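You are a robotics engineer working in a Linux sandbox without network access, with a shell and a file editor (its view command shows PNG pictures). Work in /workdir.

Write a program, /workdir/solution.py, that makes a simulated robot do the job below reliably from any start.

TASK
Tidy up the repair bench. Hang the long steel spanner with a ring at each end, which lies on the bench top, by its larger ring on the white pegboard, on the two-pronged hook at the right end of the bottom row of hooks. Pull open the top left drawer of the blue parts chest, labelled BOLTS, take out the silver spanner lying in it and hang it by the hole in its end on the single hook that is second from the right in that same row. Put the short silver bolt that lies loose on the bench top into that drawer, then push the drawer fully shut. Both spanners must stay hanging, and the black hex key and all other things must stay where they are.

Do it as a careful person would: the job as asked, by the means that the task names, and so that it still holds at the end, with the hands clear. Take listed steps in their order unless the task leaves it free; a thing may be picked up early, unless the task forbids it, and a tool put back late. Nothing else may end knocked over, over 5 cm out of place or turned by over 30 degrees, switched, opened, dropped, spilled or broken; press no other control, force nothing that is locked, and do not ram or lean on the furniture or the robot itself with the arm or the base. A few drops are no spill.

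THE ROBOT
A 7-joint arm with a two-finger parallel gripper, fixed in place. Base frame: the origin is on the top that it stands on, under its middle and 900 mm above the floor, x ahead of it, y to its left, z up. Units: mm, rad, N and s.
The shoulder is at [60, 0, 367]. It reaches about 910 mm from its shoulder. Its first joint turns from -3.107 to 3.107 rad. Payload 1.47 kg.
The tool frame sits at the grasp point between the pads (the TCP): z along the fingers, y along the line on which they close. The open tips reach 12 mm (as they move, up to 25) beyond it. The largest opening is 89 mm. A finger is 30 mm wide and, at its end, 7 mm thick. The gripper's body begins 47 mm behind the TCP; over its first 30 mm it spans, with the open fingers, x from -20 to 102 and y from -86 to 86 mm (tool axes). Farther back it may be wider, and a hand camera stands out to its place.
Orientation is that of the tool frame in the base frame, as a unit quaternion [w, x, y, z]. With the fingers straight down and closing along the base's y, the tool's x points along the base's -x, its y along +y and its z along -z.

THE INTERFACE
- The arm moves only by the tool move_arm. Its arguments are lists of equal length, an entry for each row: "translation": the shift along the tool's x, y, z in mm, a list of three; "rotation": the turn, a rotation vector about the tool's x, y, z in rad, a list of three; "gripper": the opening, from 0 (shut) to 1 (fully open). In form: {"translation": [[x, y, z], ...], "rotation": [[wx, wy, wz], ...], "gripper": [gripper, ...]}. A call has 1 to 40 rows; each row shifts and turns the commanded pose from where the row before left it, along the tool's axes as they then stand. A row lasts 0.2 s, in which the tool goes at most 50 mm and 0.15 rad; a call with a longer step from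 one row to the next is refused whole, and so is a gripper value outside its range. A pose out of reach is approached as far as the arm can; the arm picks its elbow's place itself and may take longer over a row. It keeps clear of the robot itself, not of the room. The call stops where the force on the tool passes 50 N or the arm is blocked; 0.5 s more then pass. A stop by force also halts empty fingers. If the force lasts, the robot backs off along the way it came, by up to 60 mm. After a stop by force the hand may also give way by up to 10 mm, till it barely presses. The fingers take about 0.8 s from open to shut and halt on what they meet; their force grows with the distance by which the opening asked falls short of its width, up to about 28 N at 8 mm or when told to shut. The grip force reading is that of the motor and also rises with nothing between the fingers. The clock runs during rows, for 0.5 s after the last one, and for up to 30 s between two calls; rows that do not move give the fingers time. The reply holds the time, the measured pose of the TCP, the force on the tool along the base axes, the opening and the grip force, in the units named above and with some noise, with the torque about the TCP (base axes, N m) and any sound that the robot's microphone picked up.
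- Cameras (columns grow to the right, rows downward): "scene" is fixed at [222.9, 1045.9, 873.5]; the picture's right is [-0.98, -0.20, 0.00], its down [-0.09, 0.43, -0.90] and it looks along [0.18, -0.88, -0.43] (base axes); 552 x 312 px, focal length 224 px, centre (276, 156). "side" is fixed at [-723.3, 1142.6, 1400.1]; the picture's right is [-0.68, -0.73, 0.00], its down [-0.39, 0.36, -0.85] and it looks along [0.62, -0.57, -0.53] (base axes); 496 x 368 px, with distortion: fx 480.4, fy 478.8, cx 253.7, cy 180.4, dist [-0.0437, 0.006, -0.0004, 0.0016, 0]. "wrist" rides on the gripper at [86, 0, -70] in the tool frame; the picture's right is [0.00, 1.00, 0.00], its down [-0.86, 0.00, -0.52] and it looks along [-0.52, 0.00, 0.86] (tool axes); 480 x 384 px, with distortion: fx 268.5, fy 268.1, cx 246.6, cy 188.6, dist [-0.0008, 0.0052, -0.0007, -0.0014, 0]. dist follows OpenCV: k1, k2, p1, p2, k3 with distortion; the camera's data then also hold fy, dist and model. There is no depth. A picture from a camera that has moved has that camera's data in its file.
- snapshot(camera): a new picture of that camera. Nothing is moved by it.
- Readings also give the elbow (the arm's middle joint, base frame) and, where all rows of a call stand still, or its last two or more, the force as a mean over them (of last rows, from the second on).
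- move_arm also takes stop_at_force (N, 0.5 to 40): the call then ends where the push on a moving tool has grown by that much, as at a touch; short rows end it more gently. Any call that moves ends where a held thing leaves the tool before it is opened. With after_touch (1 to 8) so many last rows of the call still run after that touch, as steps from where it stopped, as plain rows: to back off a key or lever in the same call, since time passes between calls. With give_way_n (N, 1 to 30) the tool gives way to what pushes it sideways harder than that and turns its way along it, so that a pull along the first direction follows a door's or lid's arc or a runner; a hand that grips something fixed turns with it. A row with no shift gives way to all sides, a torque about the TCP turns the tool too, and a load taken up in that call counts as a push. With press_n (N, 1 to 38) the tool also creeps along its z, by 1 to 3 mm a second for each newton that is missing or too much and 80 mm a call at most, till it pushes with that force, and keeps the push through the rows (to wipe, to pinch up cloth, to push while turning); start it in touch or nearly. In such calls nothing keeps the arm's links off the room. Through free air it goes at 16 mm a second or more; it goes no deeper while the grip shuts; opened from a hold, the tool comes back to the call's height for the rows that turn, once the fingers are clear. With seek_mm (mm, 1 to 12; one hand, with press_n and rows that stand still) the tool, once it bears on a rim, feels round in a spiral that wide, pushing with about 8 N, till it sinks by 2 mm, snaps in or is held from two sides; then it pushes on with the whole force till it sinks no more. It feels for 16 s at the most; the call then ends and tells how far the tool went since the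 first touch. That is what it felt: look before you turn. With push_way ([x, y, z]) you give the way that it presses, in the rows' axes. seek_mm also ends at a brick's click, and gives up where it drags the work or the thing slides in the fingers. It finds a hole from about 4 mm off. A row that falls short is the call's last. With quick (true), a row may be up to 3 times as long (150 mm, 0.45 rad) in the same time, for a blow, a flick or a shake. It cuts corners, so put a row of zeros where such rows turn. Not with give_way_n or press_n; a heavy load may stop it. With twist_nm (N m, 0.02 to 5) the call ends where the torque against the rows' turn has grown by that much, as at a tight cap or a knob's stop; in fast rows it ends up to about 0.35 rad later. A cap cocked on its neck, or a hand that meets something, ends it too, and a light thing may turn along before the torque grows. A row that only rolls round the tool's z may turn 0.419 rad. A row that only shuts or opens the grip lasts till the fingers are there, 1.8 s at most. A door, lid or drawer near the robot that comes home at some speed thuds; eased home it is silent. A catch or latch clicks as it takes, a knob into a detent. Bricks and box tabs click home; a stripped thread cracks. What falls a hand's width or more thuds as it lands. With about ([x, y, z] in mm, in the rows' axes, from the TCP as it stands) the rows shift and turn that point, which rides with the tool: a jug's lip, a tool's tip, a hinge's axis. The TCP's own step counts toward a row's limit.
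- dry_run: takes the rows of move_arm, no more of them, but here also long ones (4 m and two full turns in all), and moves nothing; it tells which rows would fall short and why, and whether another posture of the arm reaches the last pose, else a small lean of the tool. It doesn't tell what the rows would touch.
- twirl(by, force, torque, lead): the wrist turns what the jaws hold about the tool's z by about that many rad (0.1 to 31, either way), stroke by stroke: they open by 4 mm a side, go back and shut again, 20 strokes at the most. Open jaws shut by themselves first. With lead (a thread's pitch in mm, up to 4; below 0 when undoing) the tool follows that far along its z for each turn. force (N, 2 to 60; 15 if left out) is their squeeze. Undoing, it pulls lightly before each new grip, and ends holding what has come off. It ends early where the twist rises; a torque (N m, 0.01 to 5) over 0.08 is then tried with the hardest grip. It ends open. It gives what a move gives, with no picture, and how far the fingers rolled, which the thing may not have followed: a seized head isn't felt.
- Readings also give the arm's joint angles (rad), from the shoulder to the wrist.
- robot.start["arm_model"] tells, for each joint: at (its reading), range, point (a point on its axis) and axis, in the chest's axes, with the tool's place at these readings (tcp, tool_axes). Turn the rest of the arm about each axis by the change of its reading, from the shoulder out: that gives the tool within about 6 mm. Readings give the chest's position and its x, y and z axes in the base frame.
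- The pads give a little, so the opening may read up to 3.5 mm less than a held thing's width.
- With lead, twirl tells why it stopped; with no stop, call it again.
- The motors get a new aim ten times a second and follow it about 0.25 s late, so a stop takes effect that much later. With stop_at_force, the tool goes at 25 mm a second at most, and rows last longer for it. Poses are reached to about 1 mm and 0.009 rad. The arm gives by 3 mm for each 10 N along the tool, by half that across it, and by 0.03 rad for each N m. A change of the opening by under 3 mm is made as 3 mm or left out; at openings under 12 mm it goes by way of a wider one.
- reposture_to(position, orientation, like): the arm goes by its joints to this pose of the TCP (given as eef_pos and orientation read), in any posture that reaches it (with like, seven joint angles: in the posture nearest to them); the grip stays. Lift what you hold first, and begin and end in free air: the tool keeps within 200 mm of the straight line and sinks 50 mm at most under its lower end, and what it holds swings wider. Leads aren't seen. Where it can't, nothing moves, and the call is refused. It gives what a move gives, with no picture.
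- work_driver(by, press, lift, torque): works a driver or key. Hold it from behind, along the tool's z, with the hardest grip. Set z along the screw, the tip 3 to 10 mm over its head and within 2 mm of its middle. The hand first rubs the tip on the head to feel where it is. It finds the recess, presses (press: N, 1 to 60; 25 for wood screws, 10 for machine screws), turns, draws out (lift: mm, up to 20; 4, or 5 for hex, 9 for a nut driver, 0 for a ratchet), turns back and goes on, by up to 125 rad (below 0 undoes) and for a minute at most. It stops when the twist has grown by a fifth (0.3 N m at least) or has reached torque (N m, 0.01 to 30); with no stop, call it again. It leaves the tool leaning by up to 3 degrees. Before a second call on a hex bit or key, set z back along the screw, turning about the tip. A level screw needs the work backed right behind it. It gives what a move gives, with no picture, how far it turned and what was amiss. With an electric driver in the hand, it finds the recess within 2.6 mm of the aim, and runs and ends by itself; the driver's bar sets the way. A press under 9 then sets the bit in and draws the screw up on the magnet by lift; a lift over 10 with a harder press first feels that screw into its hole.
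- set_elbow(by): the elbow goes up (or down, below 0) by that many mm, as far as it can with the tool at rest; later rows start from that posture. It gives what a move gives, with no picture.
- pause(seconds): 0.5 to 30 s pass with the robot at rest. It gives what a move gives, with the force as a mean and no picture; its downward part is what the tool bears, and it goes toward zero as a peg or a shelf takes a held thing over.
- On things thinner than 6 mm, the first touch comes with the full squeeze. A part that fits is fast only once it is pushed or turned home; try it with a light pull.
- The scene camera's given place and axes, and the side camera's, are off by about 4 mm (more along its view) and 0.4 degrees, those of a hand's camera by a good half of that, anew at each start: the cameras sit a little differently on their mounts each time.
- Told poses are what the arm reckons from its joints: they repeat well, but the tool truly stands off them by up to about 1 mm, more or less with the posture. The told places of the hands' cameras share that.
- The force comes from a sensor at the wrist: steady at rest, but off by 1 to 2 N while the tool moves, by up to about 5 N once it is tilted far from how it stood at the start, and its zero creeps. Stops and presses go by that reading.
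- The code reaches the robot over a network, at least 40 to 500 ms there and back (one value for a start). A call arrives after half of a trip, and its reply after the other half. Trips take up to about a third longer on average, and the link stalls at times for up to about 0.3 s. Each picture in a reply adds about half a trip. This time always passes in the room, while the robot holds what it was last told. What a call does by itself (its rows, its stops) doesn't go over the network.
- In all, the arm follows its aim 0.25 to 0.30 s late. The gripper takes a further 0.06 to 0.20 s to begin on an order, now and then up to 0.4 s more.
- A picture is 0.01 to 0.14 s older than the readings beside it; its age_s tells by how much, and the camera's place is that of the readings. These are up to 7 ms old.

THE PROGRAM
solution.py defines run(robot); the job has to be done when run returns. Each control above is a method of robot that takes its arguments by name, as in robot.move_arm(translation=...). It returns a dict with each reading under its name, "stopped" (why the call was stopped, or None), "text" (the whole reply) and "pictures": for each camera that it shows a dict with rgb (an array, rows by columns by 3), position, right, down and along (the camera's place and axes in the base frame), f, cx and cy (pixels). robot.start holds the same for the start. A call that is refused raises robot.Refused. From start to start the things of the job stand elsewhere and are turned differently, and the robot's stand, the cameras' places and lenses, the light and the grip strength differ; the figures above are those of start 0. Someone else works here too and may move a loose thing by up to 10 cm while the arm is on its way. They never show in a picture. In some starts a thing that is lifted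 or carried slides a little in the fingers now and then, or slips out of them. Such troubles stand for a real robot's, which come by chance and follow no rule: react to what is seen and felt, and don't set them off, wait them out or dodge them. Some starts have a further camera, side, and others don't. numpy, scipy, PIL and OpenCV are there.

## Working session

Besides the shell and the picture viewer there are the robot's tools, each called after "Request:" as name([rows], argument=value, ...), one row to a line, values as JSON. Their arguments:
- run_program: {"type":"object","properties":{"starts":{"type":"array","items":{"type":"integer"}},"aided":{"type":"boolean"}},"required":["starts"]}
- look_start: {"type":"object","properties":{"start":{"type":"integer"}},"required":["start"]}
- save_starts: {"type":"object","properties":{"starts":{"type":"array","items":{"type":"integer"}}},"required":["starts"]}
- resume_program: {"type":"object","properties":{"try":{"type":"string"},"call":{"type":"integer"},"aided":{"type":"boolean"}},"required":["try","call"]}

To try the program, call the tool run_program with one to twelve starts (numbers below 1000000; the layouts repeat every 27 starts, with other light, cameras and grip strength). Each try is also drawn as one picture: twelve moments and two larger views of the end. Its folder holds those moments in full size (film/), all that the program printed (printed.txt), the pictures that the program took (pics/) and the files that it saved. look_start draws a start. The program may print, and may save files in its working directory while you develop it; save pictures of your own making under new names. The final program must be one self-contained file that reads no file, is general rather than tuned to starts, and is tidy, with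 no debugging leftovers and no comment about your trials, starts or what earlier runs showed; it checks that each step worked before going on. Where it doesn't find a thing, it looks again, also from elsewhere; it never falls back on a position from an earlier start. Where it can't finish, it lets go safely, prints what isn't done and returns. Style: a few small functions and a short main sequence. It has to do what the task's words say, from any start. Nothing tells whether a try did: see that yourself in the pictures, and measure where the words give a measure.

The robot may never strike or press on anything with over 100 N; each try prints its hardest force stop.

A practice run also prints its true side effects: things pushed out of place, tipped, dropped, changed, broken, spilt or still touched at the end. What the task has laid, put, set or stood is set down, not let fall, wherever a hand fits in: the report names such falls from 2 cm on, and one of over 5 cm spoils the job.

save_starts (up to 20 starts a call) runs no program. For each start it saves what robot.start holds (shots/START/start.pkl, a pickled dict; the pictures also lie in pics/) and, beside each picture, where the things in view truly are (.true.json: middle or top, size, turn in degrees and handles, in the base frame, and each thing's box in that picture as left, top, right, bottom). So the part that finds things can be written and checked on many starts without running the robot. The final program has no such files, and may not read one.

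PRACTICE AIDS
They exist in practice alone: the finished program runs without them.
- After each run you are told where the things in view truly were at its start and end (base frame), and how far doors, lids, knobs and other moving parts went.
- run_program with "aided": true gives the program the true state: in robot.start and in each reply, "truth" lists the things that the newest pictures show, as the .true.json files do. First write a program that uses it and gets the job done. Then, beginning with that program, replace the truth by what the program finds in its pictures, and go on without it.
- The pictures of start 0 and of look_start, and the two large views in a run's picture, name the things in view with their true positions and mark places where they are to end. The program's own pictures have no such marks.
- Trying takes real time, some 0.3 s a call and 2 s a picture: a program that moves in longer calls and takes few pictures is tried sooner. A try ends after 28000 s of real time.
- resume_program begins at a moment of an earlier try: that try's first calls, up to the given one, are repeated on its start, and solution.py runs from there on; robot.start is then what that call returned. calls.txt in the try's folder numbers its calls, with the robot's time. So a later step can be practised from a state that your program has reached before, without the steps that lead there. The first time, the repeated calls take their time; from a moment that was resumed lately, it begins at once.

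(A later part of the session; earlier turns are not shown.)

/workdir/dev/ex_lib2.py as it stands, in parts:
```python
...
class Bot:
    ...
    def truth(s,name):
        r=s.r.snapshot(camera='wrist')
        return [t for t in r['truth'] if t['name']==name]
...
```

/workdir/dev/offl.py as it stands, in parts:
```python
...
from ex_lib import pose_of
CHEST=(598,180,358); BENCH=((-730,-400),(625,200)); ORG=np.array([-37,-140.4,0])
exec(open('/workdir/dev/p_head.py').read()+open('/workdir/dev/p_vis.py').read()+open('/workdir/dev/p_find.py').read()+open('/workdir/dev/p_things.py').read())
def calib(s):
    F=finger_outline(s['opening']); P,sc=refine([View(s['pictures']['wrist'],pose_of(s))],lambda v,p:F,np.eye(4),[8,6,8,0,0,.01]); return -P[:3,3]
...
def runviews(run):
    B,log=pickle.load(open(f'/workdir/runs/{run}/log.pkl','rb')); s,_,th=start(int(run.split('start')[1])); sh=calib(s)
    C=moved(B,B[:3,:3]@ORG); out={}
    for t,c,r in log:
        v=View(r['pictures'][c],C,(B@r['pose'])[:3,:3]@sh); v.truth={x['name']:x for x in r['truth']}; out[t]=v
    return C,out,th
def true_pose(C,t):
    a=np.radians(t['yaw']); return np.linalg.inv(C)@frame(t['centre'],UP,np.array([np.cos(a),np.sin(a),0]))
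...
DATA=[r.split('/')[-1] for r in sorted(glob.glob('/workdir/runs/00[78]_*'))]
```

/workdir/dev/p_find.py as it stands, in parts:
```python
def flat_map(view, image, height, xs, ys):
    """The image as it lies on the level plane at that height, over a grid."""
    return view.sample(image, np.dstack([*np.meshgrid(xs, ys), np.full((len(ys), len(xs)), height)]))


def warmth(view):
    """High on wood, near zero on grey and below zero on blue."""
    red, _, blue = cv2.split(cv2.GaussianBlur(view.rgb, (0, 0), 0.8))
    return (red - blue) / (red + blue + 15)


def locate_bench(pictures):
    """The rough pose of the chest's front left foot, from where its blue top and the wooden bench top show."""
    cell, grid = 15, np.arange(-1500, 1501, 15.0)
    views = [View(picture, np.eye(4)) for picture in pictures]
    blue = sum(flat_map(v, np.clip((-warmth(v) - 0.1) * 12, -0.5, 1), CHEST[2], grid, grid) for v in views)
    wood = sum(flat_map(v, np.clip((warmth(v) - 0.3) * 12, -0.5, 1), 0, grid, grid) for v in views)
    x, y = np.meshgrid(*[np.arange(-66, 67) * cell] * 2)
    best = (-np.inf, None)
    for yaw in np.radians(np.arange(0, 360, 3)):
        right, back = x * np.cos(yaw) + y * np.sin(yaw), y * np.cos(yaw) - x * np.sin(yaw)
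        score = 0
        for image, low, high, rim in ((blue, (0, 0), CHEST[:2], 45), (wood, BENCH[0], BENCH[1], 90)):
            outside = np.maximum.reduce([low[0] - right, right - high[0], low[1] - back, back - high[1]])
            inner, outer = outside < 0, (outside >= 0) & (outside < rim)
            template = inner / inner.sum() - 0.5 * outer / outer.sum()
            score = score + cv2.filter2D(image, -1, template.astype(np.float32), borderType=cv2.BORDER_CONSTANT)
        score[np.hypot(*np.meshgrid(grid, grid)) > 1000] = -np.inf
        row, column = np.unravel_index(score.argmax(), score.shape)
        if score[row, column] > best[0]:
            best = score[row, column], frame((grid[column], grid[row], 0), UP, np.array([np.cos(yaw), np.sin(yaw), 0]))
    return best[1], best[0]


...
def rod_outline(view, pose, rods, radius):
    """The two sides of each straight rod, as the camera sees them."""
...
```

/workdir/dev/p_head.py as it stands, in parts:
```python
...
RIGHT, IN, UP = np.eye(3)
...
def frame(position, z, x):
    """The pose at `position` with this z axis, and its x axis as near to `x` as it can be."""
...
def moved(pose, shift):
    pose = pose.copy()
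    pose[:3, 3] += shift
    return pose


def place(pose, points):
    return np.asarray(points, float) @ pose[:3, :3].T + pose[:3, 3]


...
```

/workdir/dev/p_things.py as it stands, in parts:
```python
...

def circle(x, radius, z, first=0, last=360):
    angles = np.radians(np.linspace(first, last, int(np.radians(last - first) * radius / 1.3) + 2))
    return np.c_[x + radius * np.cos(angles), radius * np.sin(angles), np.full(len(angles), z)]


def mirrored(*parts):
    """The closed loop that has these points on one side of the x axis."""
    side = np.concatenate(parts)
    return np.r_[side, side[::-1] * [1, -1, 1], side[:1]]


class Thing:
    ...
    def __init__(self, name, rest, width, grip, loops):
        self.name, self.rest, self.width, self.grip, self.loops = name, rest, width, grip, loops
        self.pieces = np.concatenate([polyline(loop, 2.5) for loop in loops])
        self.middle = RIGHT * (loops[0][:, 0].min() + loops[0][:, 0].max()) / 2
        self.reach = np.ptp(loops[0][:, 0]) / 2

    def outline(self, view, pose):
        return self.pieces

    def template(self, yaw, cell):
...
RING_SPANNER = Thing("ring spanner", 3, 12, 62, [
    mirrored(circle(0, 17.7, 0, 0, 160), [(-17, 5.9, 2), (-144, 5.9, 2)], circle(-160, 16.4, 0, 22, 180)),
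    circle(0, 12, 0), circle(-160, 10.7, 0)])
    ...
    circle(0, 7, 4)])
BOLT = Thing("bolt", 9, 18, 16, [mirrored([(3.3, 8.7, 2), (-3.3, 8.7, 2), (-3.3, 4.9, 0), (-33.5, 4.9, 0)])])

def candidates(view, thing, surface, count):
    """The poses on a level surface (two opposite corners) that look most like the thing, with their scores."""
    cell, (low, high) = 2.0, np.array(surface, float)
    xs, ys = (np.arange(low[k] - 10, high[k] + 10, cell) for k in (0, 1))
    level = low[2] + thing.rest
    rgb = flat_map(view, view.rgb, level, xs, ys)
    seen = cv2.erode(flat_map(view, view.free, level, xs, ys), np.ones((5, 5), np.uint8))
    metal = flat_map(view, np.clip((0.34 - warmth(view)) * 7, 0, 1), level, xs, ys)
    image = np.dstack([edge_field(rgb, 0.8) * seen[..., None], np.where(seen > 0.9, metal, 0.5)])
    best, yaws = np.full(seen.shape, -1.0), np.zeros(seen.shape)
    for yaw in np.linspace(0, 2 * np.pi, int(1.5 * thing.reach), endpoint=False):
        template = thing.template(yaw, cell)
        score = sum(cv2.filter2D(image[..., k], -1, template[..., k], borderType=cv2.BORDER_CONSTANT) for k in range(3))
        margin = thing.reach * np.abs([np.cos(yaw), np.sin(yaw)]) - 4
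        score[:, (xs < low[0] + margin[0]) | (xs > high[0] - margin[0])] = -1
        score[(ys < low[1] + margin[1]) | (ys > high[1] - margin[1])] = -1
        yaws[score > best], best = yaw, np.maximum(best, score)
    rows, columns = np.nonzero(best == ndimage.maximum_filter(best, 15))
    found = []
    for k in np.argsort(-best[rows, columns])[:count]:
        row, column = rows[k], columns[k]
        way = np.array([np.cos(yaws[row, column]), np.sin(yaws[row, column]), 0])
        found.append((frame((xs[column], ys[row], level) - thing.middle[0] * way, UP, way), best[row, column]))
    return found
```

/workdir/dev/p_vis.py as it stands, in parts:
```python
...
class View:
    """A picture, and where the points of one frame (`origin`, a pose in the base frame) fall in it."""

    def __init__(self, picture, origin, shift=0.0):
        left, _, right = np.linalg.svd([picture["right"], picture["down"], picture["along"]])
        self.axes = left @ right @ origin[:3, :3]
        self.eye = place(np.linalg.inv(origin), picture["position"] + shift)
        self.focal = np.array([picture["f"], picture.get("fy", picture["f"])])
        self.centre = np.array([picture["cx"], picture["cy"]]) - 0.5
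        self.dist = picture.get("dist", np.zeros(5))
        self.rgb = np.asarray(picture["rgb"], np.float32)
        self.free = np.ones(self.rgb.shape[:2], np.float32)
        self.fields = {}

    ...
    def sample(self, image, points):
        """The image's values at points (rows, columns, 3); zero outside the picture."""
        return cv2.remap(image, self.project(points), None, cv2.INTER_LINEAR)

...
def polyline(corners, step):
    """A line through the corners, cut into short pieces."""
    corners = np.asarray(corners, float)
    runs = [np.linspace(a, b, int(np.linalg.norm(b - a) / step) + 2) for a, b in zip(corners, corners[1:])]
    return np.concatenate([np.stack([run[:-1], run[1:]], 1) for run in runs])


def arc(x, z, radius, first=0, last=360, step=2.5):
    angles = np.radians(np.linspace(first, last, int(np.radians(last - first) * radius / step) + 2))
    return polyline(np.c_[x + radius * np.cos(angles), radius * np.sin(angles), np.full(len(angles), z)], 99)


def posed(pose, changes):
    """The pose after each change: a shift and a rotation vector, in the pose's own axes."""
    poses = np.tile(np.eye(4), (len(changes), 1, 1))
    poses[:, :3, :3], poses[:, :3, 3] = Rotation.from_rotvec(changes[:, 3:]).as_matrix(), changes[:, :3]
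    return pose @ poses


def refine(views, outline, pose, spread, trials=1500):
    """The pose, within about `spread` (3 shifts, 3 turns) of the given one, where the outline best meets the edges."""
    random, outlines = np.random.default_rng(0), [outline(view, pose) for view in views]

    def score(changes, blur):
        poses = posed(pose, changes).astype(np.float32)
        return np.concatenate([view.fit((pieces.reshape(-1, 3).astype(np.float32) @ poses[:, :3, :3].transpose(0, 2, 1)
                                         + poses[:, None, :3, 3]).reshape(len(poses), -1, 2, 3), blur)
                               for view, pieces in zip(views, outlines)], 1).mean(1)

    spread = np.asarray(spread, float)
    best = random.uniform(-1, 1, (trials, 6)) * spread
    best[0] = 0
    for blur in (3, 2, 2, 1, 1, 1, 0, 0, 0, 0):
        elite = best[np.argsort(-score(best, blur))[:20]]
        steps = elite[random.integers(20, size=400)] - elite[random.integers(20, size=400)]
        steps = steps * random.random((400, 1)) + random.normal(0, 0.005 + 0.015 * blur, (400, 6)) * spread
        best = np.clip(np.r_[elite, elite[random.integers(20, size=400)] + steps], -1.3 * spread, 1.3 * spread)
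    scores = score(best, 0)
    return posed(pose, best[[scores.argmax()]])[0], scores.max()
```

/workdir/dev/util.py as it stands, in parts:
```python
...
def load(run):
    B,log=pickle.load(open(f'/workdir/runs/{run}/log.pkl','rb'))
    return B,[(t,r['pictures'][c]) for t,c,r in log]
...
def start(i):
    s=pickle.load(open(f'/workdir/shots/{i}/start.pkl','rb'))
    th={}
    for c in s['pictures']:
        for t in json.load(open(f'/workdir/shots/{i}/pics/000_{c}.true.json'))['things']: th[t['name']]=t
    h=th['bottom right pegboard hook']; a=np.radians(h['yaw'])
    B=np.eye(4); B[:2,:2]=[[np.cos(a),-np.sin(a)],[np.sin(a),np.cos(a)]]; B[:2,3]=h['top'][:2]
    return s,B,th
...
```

View /workdir/v/a.png

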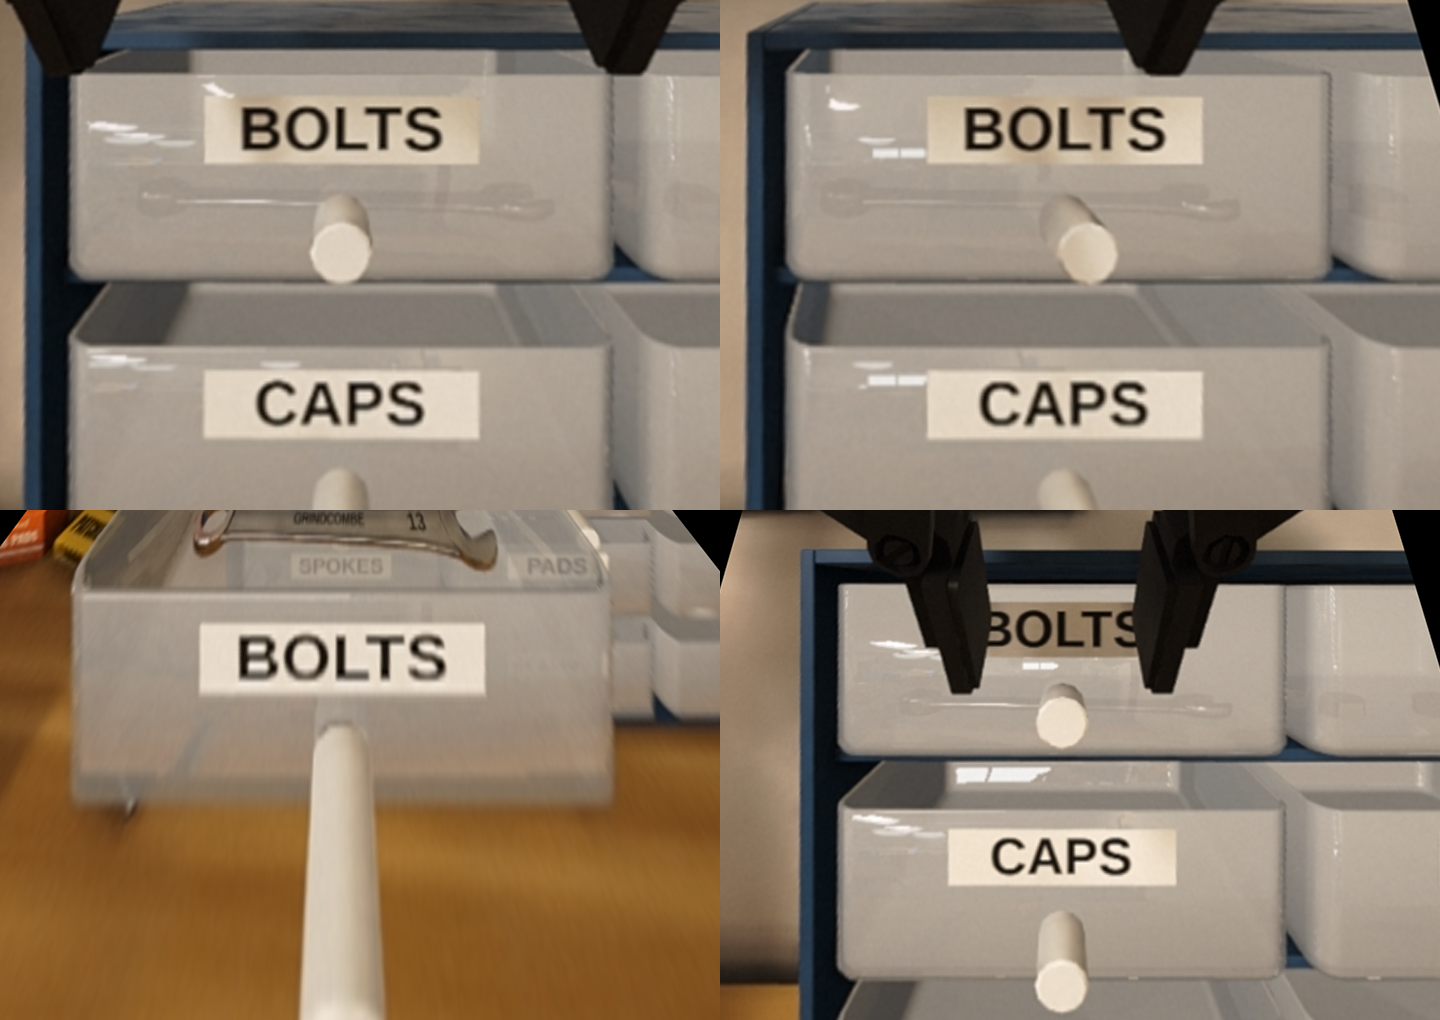

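```bash
cd /workdir && python - <<'E'
exec(open('/workdir/dev/offl.py').read())
from scipy.optimize import differential_evolution as de
for run in ('004_start1','004_start20'):
    B,log=pickle.load(open(f'/workdir/runs/{run}/log.pkl','rb'))
    s,_,_=start(int(run.split('start')[1])); sh=calib(s); C=moved(B,B[:3,:3]@ORG)
    V=[View(r['pictures']['wrist'],C,(B@r['pose'])[:3,:3]@sh) for t,c,r in log[:11]]
    def fit(f,views,bounds):
        r=de(lambda x:-np.mean([v.fit(f(x)[None],0).mean() for v in views]),bounds,seed=0,tol=1e-4); return np.round(r.x,1),round(-r.fun,2)
    line=lambda a,b: np.stack([np.linspace(a,b,31)[:-1],np.linspace(a,b,31)[1:]],1)
    print('left',fit(lambda x:line((x[0],-100,x[1]),(x[0],-20,x[1])),V[6:],[(5,20),(338,350)]))
    print('right',fit(lambda x:line((x[0],-100,x[1]),(x[0],-20,x[1])),V[6:],[(188,203),(338,350)]))
    print('front',fit(lambda x:line((30,x[0],x[1]),(180,x[0],x[1])),V[6:],[(-124,-110),(338,350)]))
    print('slab',fit(lambda x:line((30,x[0],x[1]),(180,x[0],x[1])),V[6:]+V[:2],[(-8,5),(350,365)]))
    print('chest left',fit(lambda x:line((x[0],x[1],200),(x[0],x[1],350)),V[:3]+V[6:8],[(-5,1),(-6,5)]))
    def lab(x): 
        c=[(x[0]-x[3],x[1],x[2]-x[4]),(x[0]+x[3],x[1],x[2]-x[4]),(x[0]+x[3],x[1],x[2]+x[4]),(x[0]-x[3],x[1],x[2]+x[4])]
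        return np.concatenate([line(c[i],c[(i+1)%4]) for i in range(4)])
    print('caps',fit(lab,V[:4],[(100,108),(-5,3),(230,242),(42,48),(9.5,12.5)]))
    print('bolts',fit(lab,V[:2],[(100,108),(-5,3),(322,331),(42,48),(9.5,12.5)]))
    print('bolts open',fit(lab,V[6:8],[(100,108),(-122,-112),(322,331),(42,48),(9.5,12.5)]))
E
```

```text
left (array([ 10.1, 344.7]), np.float64(0.58))
right (array([197.7, 343.7]), np.float32(0.24))
front (array([-118.1,  346.7]), np.float64(0.63))
slab (array([  0.1, 353.8]), np.float64(1.14))
chest left (array([-1.2,  0.1]), np.float64(0.78))
caps (array([103.8,  -3. , 238.2,  44.8,  11. ]), np.float64(0.72))
bolts (array([103.8,  -2.2, 326.1,  45. ,   9.5]), np.float64(0.57))
bolts open (array([ 104. , -120.8,  330.9,   44.3,   10.7]), np.float64(0.8))
left (array([ 10.6, 344.8]), np.float64(0.61))
right (array([196.9, 344.6]), np.float32(0.45))
front (array([-116.9,  344.2]), np.float64(0.66))
slab (array([  0.2, 353.5]), np.float64(1.07))
chest left (array([-0.5,  0.4]), np.float64(0.83))
caps (array([104.2,  -3.4, 238.3,  44.7,  10.9]), np.float64(0.65))
bolts (array([104.5,  -2.1, 325.6,  45. ,   9.5]), np.float64(0.57))
bolts open (array([ 104.6, -120.5,  330.1,   44.5,   11.1]), np.float64(0.72))
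```

```bash
cd /workdir && python - <<'E'
import re
s=open('/workdir/dev/p_vis.py').read()
s=s.replace("def __init__(self, picture, origin, shift=0.0):","def __init__(self, picture, origin):").replace('picture["position"] + shift','picture["position"]')
s=s.replace("        self.free = np.ones(self.rgb.shape[:2], np.float32)\n","")
a=s.index('def arc('); b=s.index('def posed(')
s=s[:a]+'''def circle(x, radius, z, first=0, last=360):
    angles = np.radians(np.linspace(first, last, int(np.radians(last - first) * radius / 1.3) + 2))
    return np.c_[x + radius * np.cos(angles), radius * np.sin(angles), np.full(len(angles), z)]


'''+s[b:]
s=s.replace("np.clip(np.r_[elite, elite[","np.clip(np.r_[np.zeros((1, 6)), elite, elite[").replace("    best[0] = 0\n","")
open('/workdir/dev/p_vis.py','w').write(s)

s=open('/workdir/dev/p_things.py').read()
a=s.index('def circle('); b=s.index('def mirrored(')
s=s[:a]+s[b:]
s=s.replace("view.free","np.ones_like(view.rgb[..., 0])").replace("flat_map(view, np.clip((0.34 - warmth(view)) * 7, 0, 1), level, xs, ys)","flat_map(view, bare(view), level, xs, ys)")
s=s.replace('''        return self.pieces
''','''        """The pieces of the outline that the chest's top does not hide."""
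        points = place(pose, self.pieces[:, 0])
        u, n, _ = (points + (view.eye - points) * (CHEST[2] - points[:, 2:]) / (view.eye[2] - points[:, 2:])).T
        hidden = (points[:, 2] < CHEST[2]) & (u > 0) & (n > -2)
        return self.pieces[~hidden] if hidden.mean() < 0.6 else self.pieces
''')
s=s.replace('"bolt", 9, 18, 16','"bolt", 9, 18, 4')
s+='''

def large_ring_first(view, pose):
    """Whether the ring at the ring spanner's pose is the larger one: how far each ring's metal reaches to the sides."""
    x, y = np.meshgrid(np.arange(-4, 4.1), np.r_[np.arange(-20, -14.9, 0.5), np.arange(15, 20.1, 0.5)])
    near, far = (view.sample(bare(view), place(pose, np.dstack([x - along, y, 0 * x]))).mean() for along in (0, 160))
    return near - far
'''
open('/workdir/dev/p_things.py','w').write(s)

s=open('/workdir/dev/p_find.py').read()
s=s.replace('''def locate_bench''','''def bare(view):
    """Near one where the picture shows anything but wood."""
    return np.clip((0.34 - warmth(view)) * 7, 0, 1)


def locate_bench''')
s+='''

def drawer_outline(view, pose):
    """The label and the knob of the top left drawer."""
    label = polyline([(59.3, -3, 317.5), (148.7, -3, 317.5), (148.7, -3, 339.5), (59.3, -3, 339.5), (59.3, -3, 317.5)], 4)
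    return np.r_[label, polyline(circle(0, 8.8, 0)[:, [0, 2, 1]] + KNOB, 4), rod_outline(view, pose, [(KNOB, KNOB + 20 * IN, 2)], 8.8)]


def corner_outline(view, pose):
    """The chest's top left corner, with the drawer under the top left one."""
    edges = [polyline([(-1, 0, 150), (-1, 0, 358), (250, 0, 358)], 5), polyline([(10, 0, 353.5), (250, 0, 353.5)], 5)]
    return np.concatenate(edges + [drawer_outline(view, pose) - 90 * UP])
'''
open('/workdir/dev/p_find.py','w').write(s)
s=open('/workdir/dev/offl.py').read()
s=s.replace("ORG=np.array","KNOB=np.array([104,-25,298.]); ORG=np.array")
s=s.replace("v=View(r['pictures'][c],C,(B@r['pose'])[:3,:3]@sh);","p=dict(r['pictures'][c]); p['position']=p['position']+(B@r['pose'])[:3,:3]@sh; v=View(p,C); v.p=p;")
open('/workdir/dev/offl.py','w').write(s)
E
cat > dev/t_frame.py <<'E'
exec(open('/workdir/dev/offl.py').read())
def e(C,P):
    D=np.linalg.inv(C)@P; return np.round(np.r_[place(D,(100,0,300))-(100,0,300),np.degrees(np.arctan2(D[1,0],D[0,0]))],1)
for run in DATA:
    C,V,th=runviews(run); s,_,_=start(int(run.split('start')[1]))
    pics=[s['pictures'][c] for c in ('scene','wrist')]; I=np.eye(4)
    P,_=locate_bench(pics); P,s0=refine([View(p,I) for p in pics],chest_outline,P,[150,45,0,0,0,.13],8000)
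    P1,s1=refine([View(p,I) for p in pics+[V['survey'].p]],chest_outline,P,[25,25,0,0,0,.07],3000)
    P1b,s1b=refine([View(p,I) for p in [V['survey'].p]],chest_outline,P,[25,25,0,0,0,.07],3000)
    k=View(V['knob'].p,I)
    P2,s2=refine([k],corner_outline,P1,[12,12,0,0,0,.03])
    P3,s3=refine([k],drawer_outline,P2,[0,60,0,0,0,0])
    T=true_pose(C,V['ring'].truth['19 mm ring spanner'])@frame((0,-80,0),UP,-IN); T,_=refine([V['ring']],RING_SPANNER.outline,T,[4,4,0,0,0,.05],300)
    print(run[4:],e(C,P),e(C,P1),f'{s1:.2f}',e(C,P1b),f'{s1b:.2f}',e(C,P2),f'{s2:.2f}',e(C,P3)[1],f'{s3:.2f}',round(large_ring_first(V['ring'],T),2))
E
python dev/t_frame.py
```

```text
start2 [-5.1 -1.4  0.   0.6] [-4.3 -0.8 -0.   0.6] 0.42 [-0.7  1.6  0.   0.5] 0.22 [-0.7 -1.2 -0.   0. ] 0.77 -1.8 0.55 0.25
start4 [ 0.9  0.1 -0.   1.3] [ 0.9  0.8 -0.   1.2] 0.46 [ 6.7  7.2 -0.   0.8] 0.21 [-1.4  3.2 -0.   1.1] 0.57 3.4 0.49 0.19
start5 [-1.4 -1.   0.   0.2] [-0.3 -1.   0.   0.3] 0.42 [ 3.2  3.  -0.   0.9] 0.16 [-0.9  1.6  0.   0.4] 0.73 1.2 0.59 0.19
start9 [-1.3  2.4 -0.   0.2] [-0.7  2.3 -0.   0.3] 0.37 [ 3.7  1.3 -0.   0.7] 0.22 [-0.1  0.4 -0.   0.3] 0.68 0.3 0.57 0.18
start12 [-2.3  0.6  0.   0.3] [-0.6  0.2  0.   0.4] 0.28 [3.2 0.1 0.  0.8] 0.22 [1.3 0.2 0.  0.2] 0.71 0.3 0.46 0.22
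start13 [ 0.  -1.5 -0.  -0.1] [ 0.  -1.7 -0.  -0.1] 0.32 [ 3.7 -0.2 -0.   0.4] 0.16 [-0.1  1.3 -0.  -0.2] 0.74 1.9 0.52 0.23
start15 [ 6.1 -2.9 -0.   0.1] [ 4.3 -2.9 -0.   0. ] 0.35 [ 3.5 -1.2 -0.   0.7] 0.23 [ 0.2  0.2 -0.  -0.3] 0.70 0.7 0.47 0.24
start17 [-12.2  -3.9   0.    0.3] [ 0.2 -3.5  0.   0.5] 0.38 [ 2.6 -0.6  0.   0.8] 0.22 [-1.1  1.2  0.  -0.3] 0.78 1.3 0.53 0.21
start18 [14.8  2.3  0.   0.1] [2.  0.9 0.  0.3] 0.34 [1.8 2.9 0.  0.9] 0.16 [0.2 0.7 0.  0. ] 0.77 0.1 0.46 0.25
start19 [0.2 1.3 0.  0.3] [-0.1  0.9  0.   0.4] 0.45 [5.4 0.6 0.  0.4] 0.21 [ 0.5  0.6 -0.  -0.6] 0.72 0.3 0.44 0.16
start21 [-0.4 -1.3  0.   0.1] [ 0.3 -1.3  0.   0.1] 0.41 [2.9 1.3 0.  0.7] 0.21 [-1.9  3.3  0.   0.8] 0.63 4.5 0.53 0.21
start22 [-1.7  1.3  0.  -1. ] [-0.4  2.4  0.   0.4] 0.35 [3.  2.1 0.  1.1] 0.21 [1.1 0.2 0.  0.7] 0.73 -0.4 0.51 0.22
start23 [5.2 1.3 0.  0.1] [4.3 1.1 0.  0.2] 0.34 [3.  3.7 0.  1. ] 0.16 [1.4 2.5 0.  0.4] 0.70 2.3 0.60 0.25
start24 [0.1 2.8 0.  0.6] [ 0.2  2.2 -0.   0.7] 0.44 [ 1.6  1.3 -0.   1.1] 0.22 [ 0.6  0.4 -0.   0.3] 0.72 -0.4 0.41 0.22
start26 [ 0.6 -0.2  0.   0.2] [ 0.8  0.1 -0.   0.2] 0.40 [3.3 0.2 0.  0.8] 0.22 [-0.4 -0.5 -0.  -0.5] 0.73 -1.2 0.44 0.22
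```

```bash
cd /workdir; ls; ls dev; wc -l dev/p_*.py; cat dev/p_head.py dev/p_arm.py
```

```text
dev
mont.py
pics
runs
shots
solution.py
start0
summ.py
v
ex1.py
ex2.py
ex3.py
ex4.py
ex_lib.py
ex_lib2.py
offl.py
p_arm.py
p_find.py
p_grasp.py
p_head.py
p_things.py
p_vis.py
t_frame.py
t_grasp.py
t_things.py
t_things2.py
util.py
  116 dev/p_arm.py
   77 dev/p_find.py
   42 dev/p_grasp.py
   58 dev/p_head.py
   80 dev/p_things.py
   91 dev/p_vis.py
  464 total
import itertools

import cv2
import numpy as np
from scipy import ndimage
from scipy.optimize import least_squares, minimize
from scipy.spatial.transform import Rotation

RIGHT, IN, UP = np.eye(3)


class Failed(Exception):
    """A step did not work."""


# ---------------------------------------------------------------- geometry

def unit(v):
    v = np.asarray(v, float)
    return v / np.linalg.norm(v, axis=-1, keepdims=True)


def frame(position, z, x):
    """The pose at `position` with this z axis, and its x axis as near to `x` as it can be."""
    z = unit(z)
    x = unit(x - z * np.dot(x, z))
    pose = np.eye(4)
    pose[:3] = np.c_[x, np.cross(z, x), z, position]
    return pose


def moved(pose, shift):
    pose = pose.copy()
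    pose[:3, 3] += shift
    return pose


def place(pose, points):
    return np.asarray(points, float) @ pose[:3, :3].T + pose[:3, 3]


def between(a, b, step, turn):
    """Poses from a (left out) to b, no more than `step` mm and `turn` rad apart."""
    shift = b[:3, 3] - a[:3, 3]
    spin = Rotation.from_matrix(a[:3, :3].T @ b[:3, :3]).as_rotvec()
    count = int(max(np.linalg.norm(shift) / step, np.linalg.norm(spin) / turn)) + 1
    poses = [moved(a, shift * (k + 1) / count) for k in range(count)]
    for k, pose in enumerate(poses):
        pose[:3, :3] = a[:3, :3] @ Rotation.from_rotvec(spin * (k + 1) / count).as_matrix()
    return poses


def box_distance(points, boxes):
    """The signed distance of each point from the nearest box."""
    boxes = np.asarray(boxes)
    gap = np.maximum(boxes[:, 0] - points[..., None, :], points[..., None, :] - boxes[:, 1])
    return (np.linalg.norm(np.maximum(gap, 0), axis=-1) + np.minimum(gap.max(-1), 0)).min(-1)


# ---------------------------------------------------------------- arm model and planning

STAND = [((-145, -140, 0), (145, 225, 102)), ((-150, 120, 0), (-80, 195, 890)), ((-110, 85, 785), (-5, 195, 895))]
HAND_BALLS = np.array([(0, 0, -250, 50), (0, 0, -190, 47), (0, 0, -135, 52), (0, 35, -85, 40), (0, -35, -85, 40),
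                       (0, 50, -40, 30), (0, -50, -40, 30), (0, 35, 0, 25), (0, -35, 0, 25), (88, 0, -78, 28)], float)


class Arm:
    """Kinematics of the arm, for many postures at once, and its distance from what is around it."""

    def __init__(self, start):
        model, origin = start["arm_model"], np.array(start["chest position"])
        self.at, self.axes = np.array(model["at"]), unit(model["axis"])
        self.points = np.array(model["point"]) + origin
        self.low, self.high = np.array(model["range"]).T
        self.tool = frame(model["tcp"] + origin, model["tool_axes"][2], model["tool_axes"][0])
        self.random = np.random.default_rng(0)

    def forward(self, q):
        """The tool poses, and the points and axes of the joints."""
        turn, shift = np.tile(np.eye(3), (len(q), 1, 1)), np.zeros((len(q), 3))
        points, axes = [], []
        for point, axis, angle in zip(self.points, self.axes, (q - self.at).T):
            points.append(turn @ point + shift)
            axes.append(turn @ axis)
            skew, angle = np.cross(np.eye(3), axis), angle[:, None, None]
            turn = turn @ (np.eye(3) + np.sin(angle) * skew + (1 - np.cos(angle)) * skew @ skew)
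            shift = points[-1] - turn @ point
        tool = turn @ self.tool[:3]
        tool[:, :, 3] += shift
        return tool, np.stack(points, 1), np.stack(axes, 1)

    def inverse(self, pose, q, rounds):
        """Postures near q that reach the pose, and which of them do."""
        for _ in range(rounds):
            tool, points, axes = self.forward(q)
            spin = Rotation.from_matrix(pose[:3, :3] @ tool[:, :, :3].transpose(0, 2, 1)).as_rotvec()
            error = np.c_[(pose[:3, 3] - tool[:, :, 3]) / 300, spin]
            jac = np.concatenate([np.cross(axes, tool[:, None, :, 3] - points) / 300, axes], 2)
            step = (jac @ np.linalg.solve(jac.transpose(0, 2, 1) @ jac + 1e-3 * np.eye(6), error[..., None]))[..., 0]
            q = np.clip(q + step / np.maximum(1, np.abs(step).max(1, keepdims=True) / 0.4), self.low + 0.03, self.high - 0.03)
        return q, np.abs(error).max(1) < 0.003

    def balls(self, q, hand):
        """Centres and radii of balls that cover the column (4), upper arm (5), forearm (6) and hand."""
        tool, p, a = self.forward(q)
        p, a = p.transpose(1, 0, 2), a.transpose(1, 0, 2)
        links = [(p[0] - UP * depth, 58) for depth in (0, 80, 160, 230)]
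        links += [(p[1] + 70 * a[1] + 35 * a[2], 72), (p[1] + 30 * a[1] + 130 * a[2], 60), (p[1] + 205 * a[2], 55),
                  (p[3] + 5 * a[3], 60), (p[3] - 75 * a[3], 62), (p[4] - 265 * a[4] - 65 * a[3], 62),
                  (p[4] - 230 * a[4], 58), (p[4] - 160 * a[4], 52), (p[4] - 80 * a[4] - 35 * a[5], 52),
                  (p[4] - 50 * a[5], 48), (p[4] + 15 * a[5], 52)]
        in_hand = hand[:, :3] @ tool[:, :, :3].transpose(0, 2, 1) + tool[:, None, :, 3]
        centres = np.concatenate([np.stack([centre for centre, _ in links], 1), in_hand], 1)
        return centres, np.r_[[radius for _, radius in links], hand[:, 3]]

    def clearance(self, q, room, hand):
        """How far (mm) each posture keeps from the room, the stand and the arm itself."""
        centres, radii = self.balls(q, hand)
        to_room, boxes = room
        gaps = [box_distance(place(to_room, centres[:, 7:]), boxes) - radii[7:],
                box_distance(centres[:, 5:], STAND) - radii[5:] + 15]
        for near, far in ((slice(0, 7), slice(12, None)), (slice(7, 11), slice(17, None))):
            apart = np.linalg.norm(centres[:, near, None] - centres[:, None, far], axis=-1)
            gaps.append((apart - radii[near, None] - radii[far]).min(1) + 15)
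        return np.concatenate(gaps, 1).min(1)

    def postures(self, poses, now, room, hand):
        """Postures for the first pose from which the arm can go on through the others, the best first."""
        seeds = self.random.uniform(self.low, self.high, (300, 7))
        seeds[:60] = now + self.random.normal(0, 0.5, (60, 7))
        seeds[0] = now
        first, good = self.inverse(poses[0], seeds, 50)
        first = first[good]
        first = q = first[self.clearance(first, room, hand) > 10] if len(first) else first
        score = np.full(len(q), 70.0)
        for pose in [poses[0]] + [p for a, b in zip(poses, poses[1:]) for p in between(a, b, 40, 0.2)]:
            if not len(q):
                break
            q, good = self.inverse(pose, q, 5)
            spare = np.minimum(q - self.low, self.high - q).min(1)
            score = np.minimum.reduce([score, self.clearance(q, room, HAND_BALLS[:3]), 200 * spare])
            good &= score > 10
            first, q, score = first[good], q[good], score[good]
        score = score - 8 * np.linalg.norm(first - now, axis=1)
        return first[np.argsort(-score)], np.sort(score)[::-1]

    def route(self, start, goal, room, hand):
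        """Postures from start to goal between which the joints can move straight, or None."""
        ends = self.clearance(np.array([start, goal]), room, hand)

        def free(a, b):
            q = np.linspace(a, b, int(np.abs(b - a).max() / 0.05) + 2)
            needed = np.minimum.reduce([np.full(len(q), 35.0), ends[0] - 3 + 25 * np.abs(q - start).max(1),
                                        ends[1] - 3 + 25 * np.abs(q - goal).max(1)])
            return (self.clearance(q, room, hand) > needed).all()

        if free(start, goal):
            return [start, goal]
        trees, best = ([[start]], [[goal]]), None
        for attempt in range(400):
            tree, other = trees[attempt % 2], trees[1 - attempt % 2]
            aim = start + self.random.random() * (goal - start) + self.random.normal(0, 0.3 + attempt / 200, 7)
            aim = np.clip(aim, self.low + 0.15, self.high - 0.15)
            branch, link = (min(t, key=lambda path: np.linalg.norm(path[-1] - aim)) for t in (tree, other))
            if free(branch[-1], aim):
                tree.append(branch + [aim])
                if free(aim, link[-1]):
                    path = (tree[-1] + link[::-1])[::1 - 2 * (attempt % 2)]
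                    length = np.linalg.norm(np.diff(path, axis=0), axis=1).sum()
                    best = min(best or (np.inf,), (length, attempt, path))
            if best and attempt > best[1] + 30:
                break
        return best and best[2]
```

```bash
cd /workdir; cat dev/p_vis.py dev/p_find.py
```

```text
# ---------------------------------------------------------------- pictures

class View:
    """A picture, and where the points of one frame (`origin`, a pose in the base frame) fall in it."""

    def __init__(self, picture, origin):
        left, _, right = np.linalg.svd([picture["right"], picture["down"], picture["along"]])
        self.axes = left @ right @ origin[:3, :3]
        self.eye = place(np.linalg.inv(origin), picture["position"])
        self.focal = np.array([picture["f"], picture.get("fy", picture["f"])])
        self.centre = np.array([picture["cx"], picture["cy"]]) - 0.5
        self.dist = picture.get("dist", np.zeros(5))
        self.rgb = np.asarray(picture["rgb"], np.float32)
        self.fields = {}

    def project(self, points):
        x, y, depth = np.moveaxis(((points - self.eye) @ self.axes.T).astype(np.float32), -1, 0)
        x, y = (np.clip(v / np.maximum(depth, 1), -2, 2) for v in (x, y))
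        k1, k2, p1, p2, k3 = map(float, self.dist)
        r = x * x + y * y
        gain = 1 + r * (k1 + r * (k2 + r * k3)) + 2 * (p1 * y + p2 * x)
        return (np.stack([x * gain + p2 * r, y * gain + p1 * r], -1) * self.focal + self.centre).astype(np.float32)

    def sample(self, image, points):
        """The image's values at points (rows, columns, 3); zero outside the picture."""
        return cv2.remap(image, self.project(points), None, cv2.INTER_LINEAR)

    def fit(self, pieces, blur):
        """How well each outline (outlines, pieces, 2 ends, 3) lies on edges: a value for each piece, 1 at best."""
        if blur not in self.fields:
            self.fields[blur] = edge_field(self.rgb, blur)
        ends = self.project(pieces)
        field = cv2.remap(self.fields[blur], (ends[:, :, 0] + ends[:, :, 1]) / 2, None, cv2.INTER_LINEAR)
        return (field * doubled(ends[:, :, 1] - ends[:, :, 0])).sum(-1)


def doubled(way):
    """The direction of a line as (cos, sin) of twice its angle, the same for both of its senses."""
    x, y = way[..., 0], way[..., 1]
    return np.stack([x * x - y * y, 2 * x * y], -1) / (x * x + y * y + 1e-9)[..., None]


def edge_field(rgb, blur):
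    """The doubled direction of the edges, weighted by a strength that levels off."""
    level = cv2.GaussianBlur(np.sqrt(rgb + 4), (0, 0), 0.7)
    dx, dy = cv2.Sobel(level, -1, 1, 0) / 8, cv2.Sobel(level, -1, 0, 1) / 8
    power = (dx * dx + dy * dy).mean(-1)
    field = np.dstack([(dy * dy - dx * dx).mean(-1), -2 * (dx * dy).mean(-1)]) / ((power + 0.012) ** 0.78)[..., None]
    return cv2.GaussianBlur(field, (0, 0), blur) if blur else field


def polyline(corners, step):
    """A line through the corners, cut into short pieces."""
    corners = np.asarray(corners, float)
    runs = [np.linspace(a, b, int(np.linalg.norm(b - a) / step) + 2) for a, b in zip(corners, corners[1:])]
    return np.concatenate([np.stack([run[:-1], run[1:]], 1) for run in runs])


def circle(x, radius, z, first=0, last=360):
    angles = np.radians(np.linspace(first, last, int(np.radians(last - first) * radius / 1.3) + 2))
    return np.c_[x + radius * np.cos(angles), radius * np.sin(angles), np.full(len(angles), z)]


def posed(pose, changes):
    """The pose after each change: a shift and a rotation vector, in the pose's own axes."""
    poses = np.tile(np.eye(4), (len(changes), 1, 1))
    poses[:, :3, :3], poses[:, :3, 3] = Rotation.from_rotvec(changes[:, 3:]).as_matrix(), changes[:, :3]
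    return pose @ poses


def refine(views, outline, pose, spread, trials=1500):
    """The pose, within about `spread` (3 shifts, 3 turns) of the given one, where the outline best meets the edges."""
    random, outlines = np.random.default_rng(0), [outline(view, pose) for view in views]

    def score(changes, blur):
        poses = posed(pose, changes).astype(np.float32)
        return np.concatenate([view.fit((pieces.reshape(-1, 3).astype(np.float32) @ poses[:, :3, :3].transpose(0, 2, 1)
                                         + poses[:, None, :3, 3]).reshape(len(poses), -1, 2, 3), blur)
                               for view, pieces in zip(views, outlines)], 1).mean(1)

    spread = np.asarray(spread, float)
    best = random.uniform(-1, 1, (trials, 6)) * spread
    for blur in (3, 2, 2, 1, 1, 1, 0, 0, 0, 0):
        elite = best[np.argsort(-score(best, blur))[:20]]
        steps = elite[random.integers(20, size=400)] - elite[random.integers(20, size=400)]
        steps = steps * random.random((400, 1)) + random.normal(0, 0.005 + 0.015 * blur, (400, 6)) * spread
        best = np.clip(np.r_[np.zeros((1, 6)), elite, elite[random.integers(20, size=400)] + steps], -1.3 * spread, 1.3 * spread)
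    scores = score(best, 0)
    return posed(pose, best[[scores.argmax()]])[0], scores.max()


def flat_map(view, image, height, xs, ys):
    """The image as it lies on the level plane at that height, over a grid."""
    return view.sample(image, np.dstack([*np.meshgrid(xs, ys), np.full((len(ys), len(xs)), height)]))


def warmth(view):
    """High on wood, near zero on grey and below zero on blue."""
    red, _, blue = cv2.split(cv2.GaussianBlur(view.rgb, (0, 0), 0.8))
    return (red - blue) / (red + blue + 15)


def bare(view):
    """Near one where the picture shows anything but wood."""
    return np.clip((0.34 - warmth(view)) * 7, 0, 1)


def locate_bench(pictures):
    """The rough pose of the chest's front left foot, from where its blue top and the wooden bench top show."""
    cell, grid = 15, np.arange(-1500, 1501, 15.0)
    views = [View(picture, np.eye(4)) for picture in pictures]
    blue = sum(flat_map(v, np.clip((-warmth(v) - 0.1) * 12, -0.5, 1), CHEST[2], grid, grid) for v in views)
    wood = sum(flat_map(v, np.clip((warmth(v) - 0.3) * 12, -0.5, 1), 0, grid, grid) for v in views)
    x, y = np.meshgrid(*[np.arange(-66, 67) * cell] * 2)
    best = (-np.inf, None)
    for yaw in np.radians(np.arange(0, 360, 3)):
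        right, back = x * np.cos(yaw) + y * np.sin(yaw), y * np.cos(yaw) - x * np.sin(yaw)
        score = 0
        for image, low, high, rim in ((blue, (0, 0), CHEST[:2], 45), (wood, BENCH[0], BENCH[1], 90)):
            outside = np.maximum.reduce([low[0] - right, right - high[0], low[1] - back, back - high[1]])
            inner, outer = outside < 0, (outside >= 0) & (outside < rim)
            template = inner / inner.sum() - 0.5 * outer / outer.sum()
            score = score + cv2.filter2D(image, -1, template.astype(np.float32), borderType=cv2.BORDER_CONSTANT)
        score[np.hypot(*np.meshgrid(grid, grid)) > 1000] = -np.inf
        row, column = np.unravel_index(score.argmax(), score.shape)
        if score[row, column] > best[0]:
            best = score[row, column], frame((grid[column], grid[row], 0), UP, np.array([np.cos(yaw), np.sin(yaw), 0]))
    return best[1], best[0]


def finger_outline(opening):
    y = opening / 2
    one = np.r_[polyline([(15.7, y + 7.2, -3), (15.7, y + 7.2, 9)], 0.9), polyline([(15.7, y + 6, 10), (15.7, y + 2, 10)], 0.3),
                polyline([(12, y, 10.6), (-12, y, 10.6)], 1.8), polyline([(-14.1, y, 9), (-14.1, y, -22)], 2.3)]
    return np.r_[one, one * [1, -1, 1]]


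def chest_outline(view, pose):
    """The edges of the chest that the camera can see, and those of the bench top."""
    eye, size = place(np.linalg.inv(pose), view.eye), np.array(CHEST)
    corners = [np.array(c) for c in itertools.product((0, 1), repeat=3)]
    lines = [polyline([a * size, b * size], 12) for a, b in itertools.combinations(corners, 2) if np.abs(a - b).sum() == 1
             and ((a == b) & np.where(a == 1, eye > size, eye < 0)).any()]
    (left, front), (right, back) = BENCH
    return np.concatenate(lines + [polyline([(0, back, 0), (left, back, 0), (left, front, 0), (right, front, 0), (right, 0, 0)], 30)])


def rod_outline(view, pose, rods, radius):
    """The two sides of each straight rod, as the camera sees them."""
    eye, sides = place(np.linalg.inv(pose), view.eye), []
    for a, b, step in rods:
        aside = radius * unit(np.cross(np.subtract(b, a), a - eye))
        sides += [polyline([a + sign * aside, b + sign * aside], step) for sign in (1, -1)]
    return np.concatenate(sides)



def drawer_outline(view, pose):
    """The label and the knob of the top left drawer."""
    label = polyline([(59.3, -3, 317.5), (148.7, -3, 317.5), (148.7, -3, 339.5), (59.3, -3, 339.5), (59.3, -3, 317.5)], 4)
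    return np.r_[label, polyline(circle(0, 8.8, 0)[:, [0, 2, 1]] + KNOB, 4), rod_outline(view, pose, [(KNOB, KNOB + 20 * IN, 2)], 8.8)]


def corner_outline(view, pose):
    """The chest's top left corner, with the drawer under the top left one."""
    edges = [polyline([(-1, 0, 150), (-1, 0, 358), (250, 0, 358)], 5), polyline([(10, 0, 353.5), (250, 0, 353.5)], 5)]
    return np.concatenate(edges + [drawer_outline(view, pose) - 90 * UP])
```

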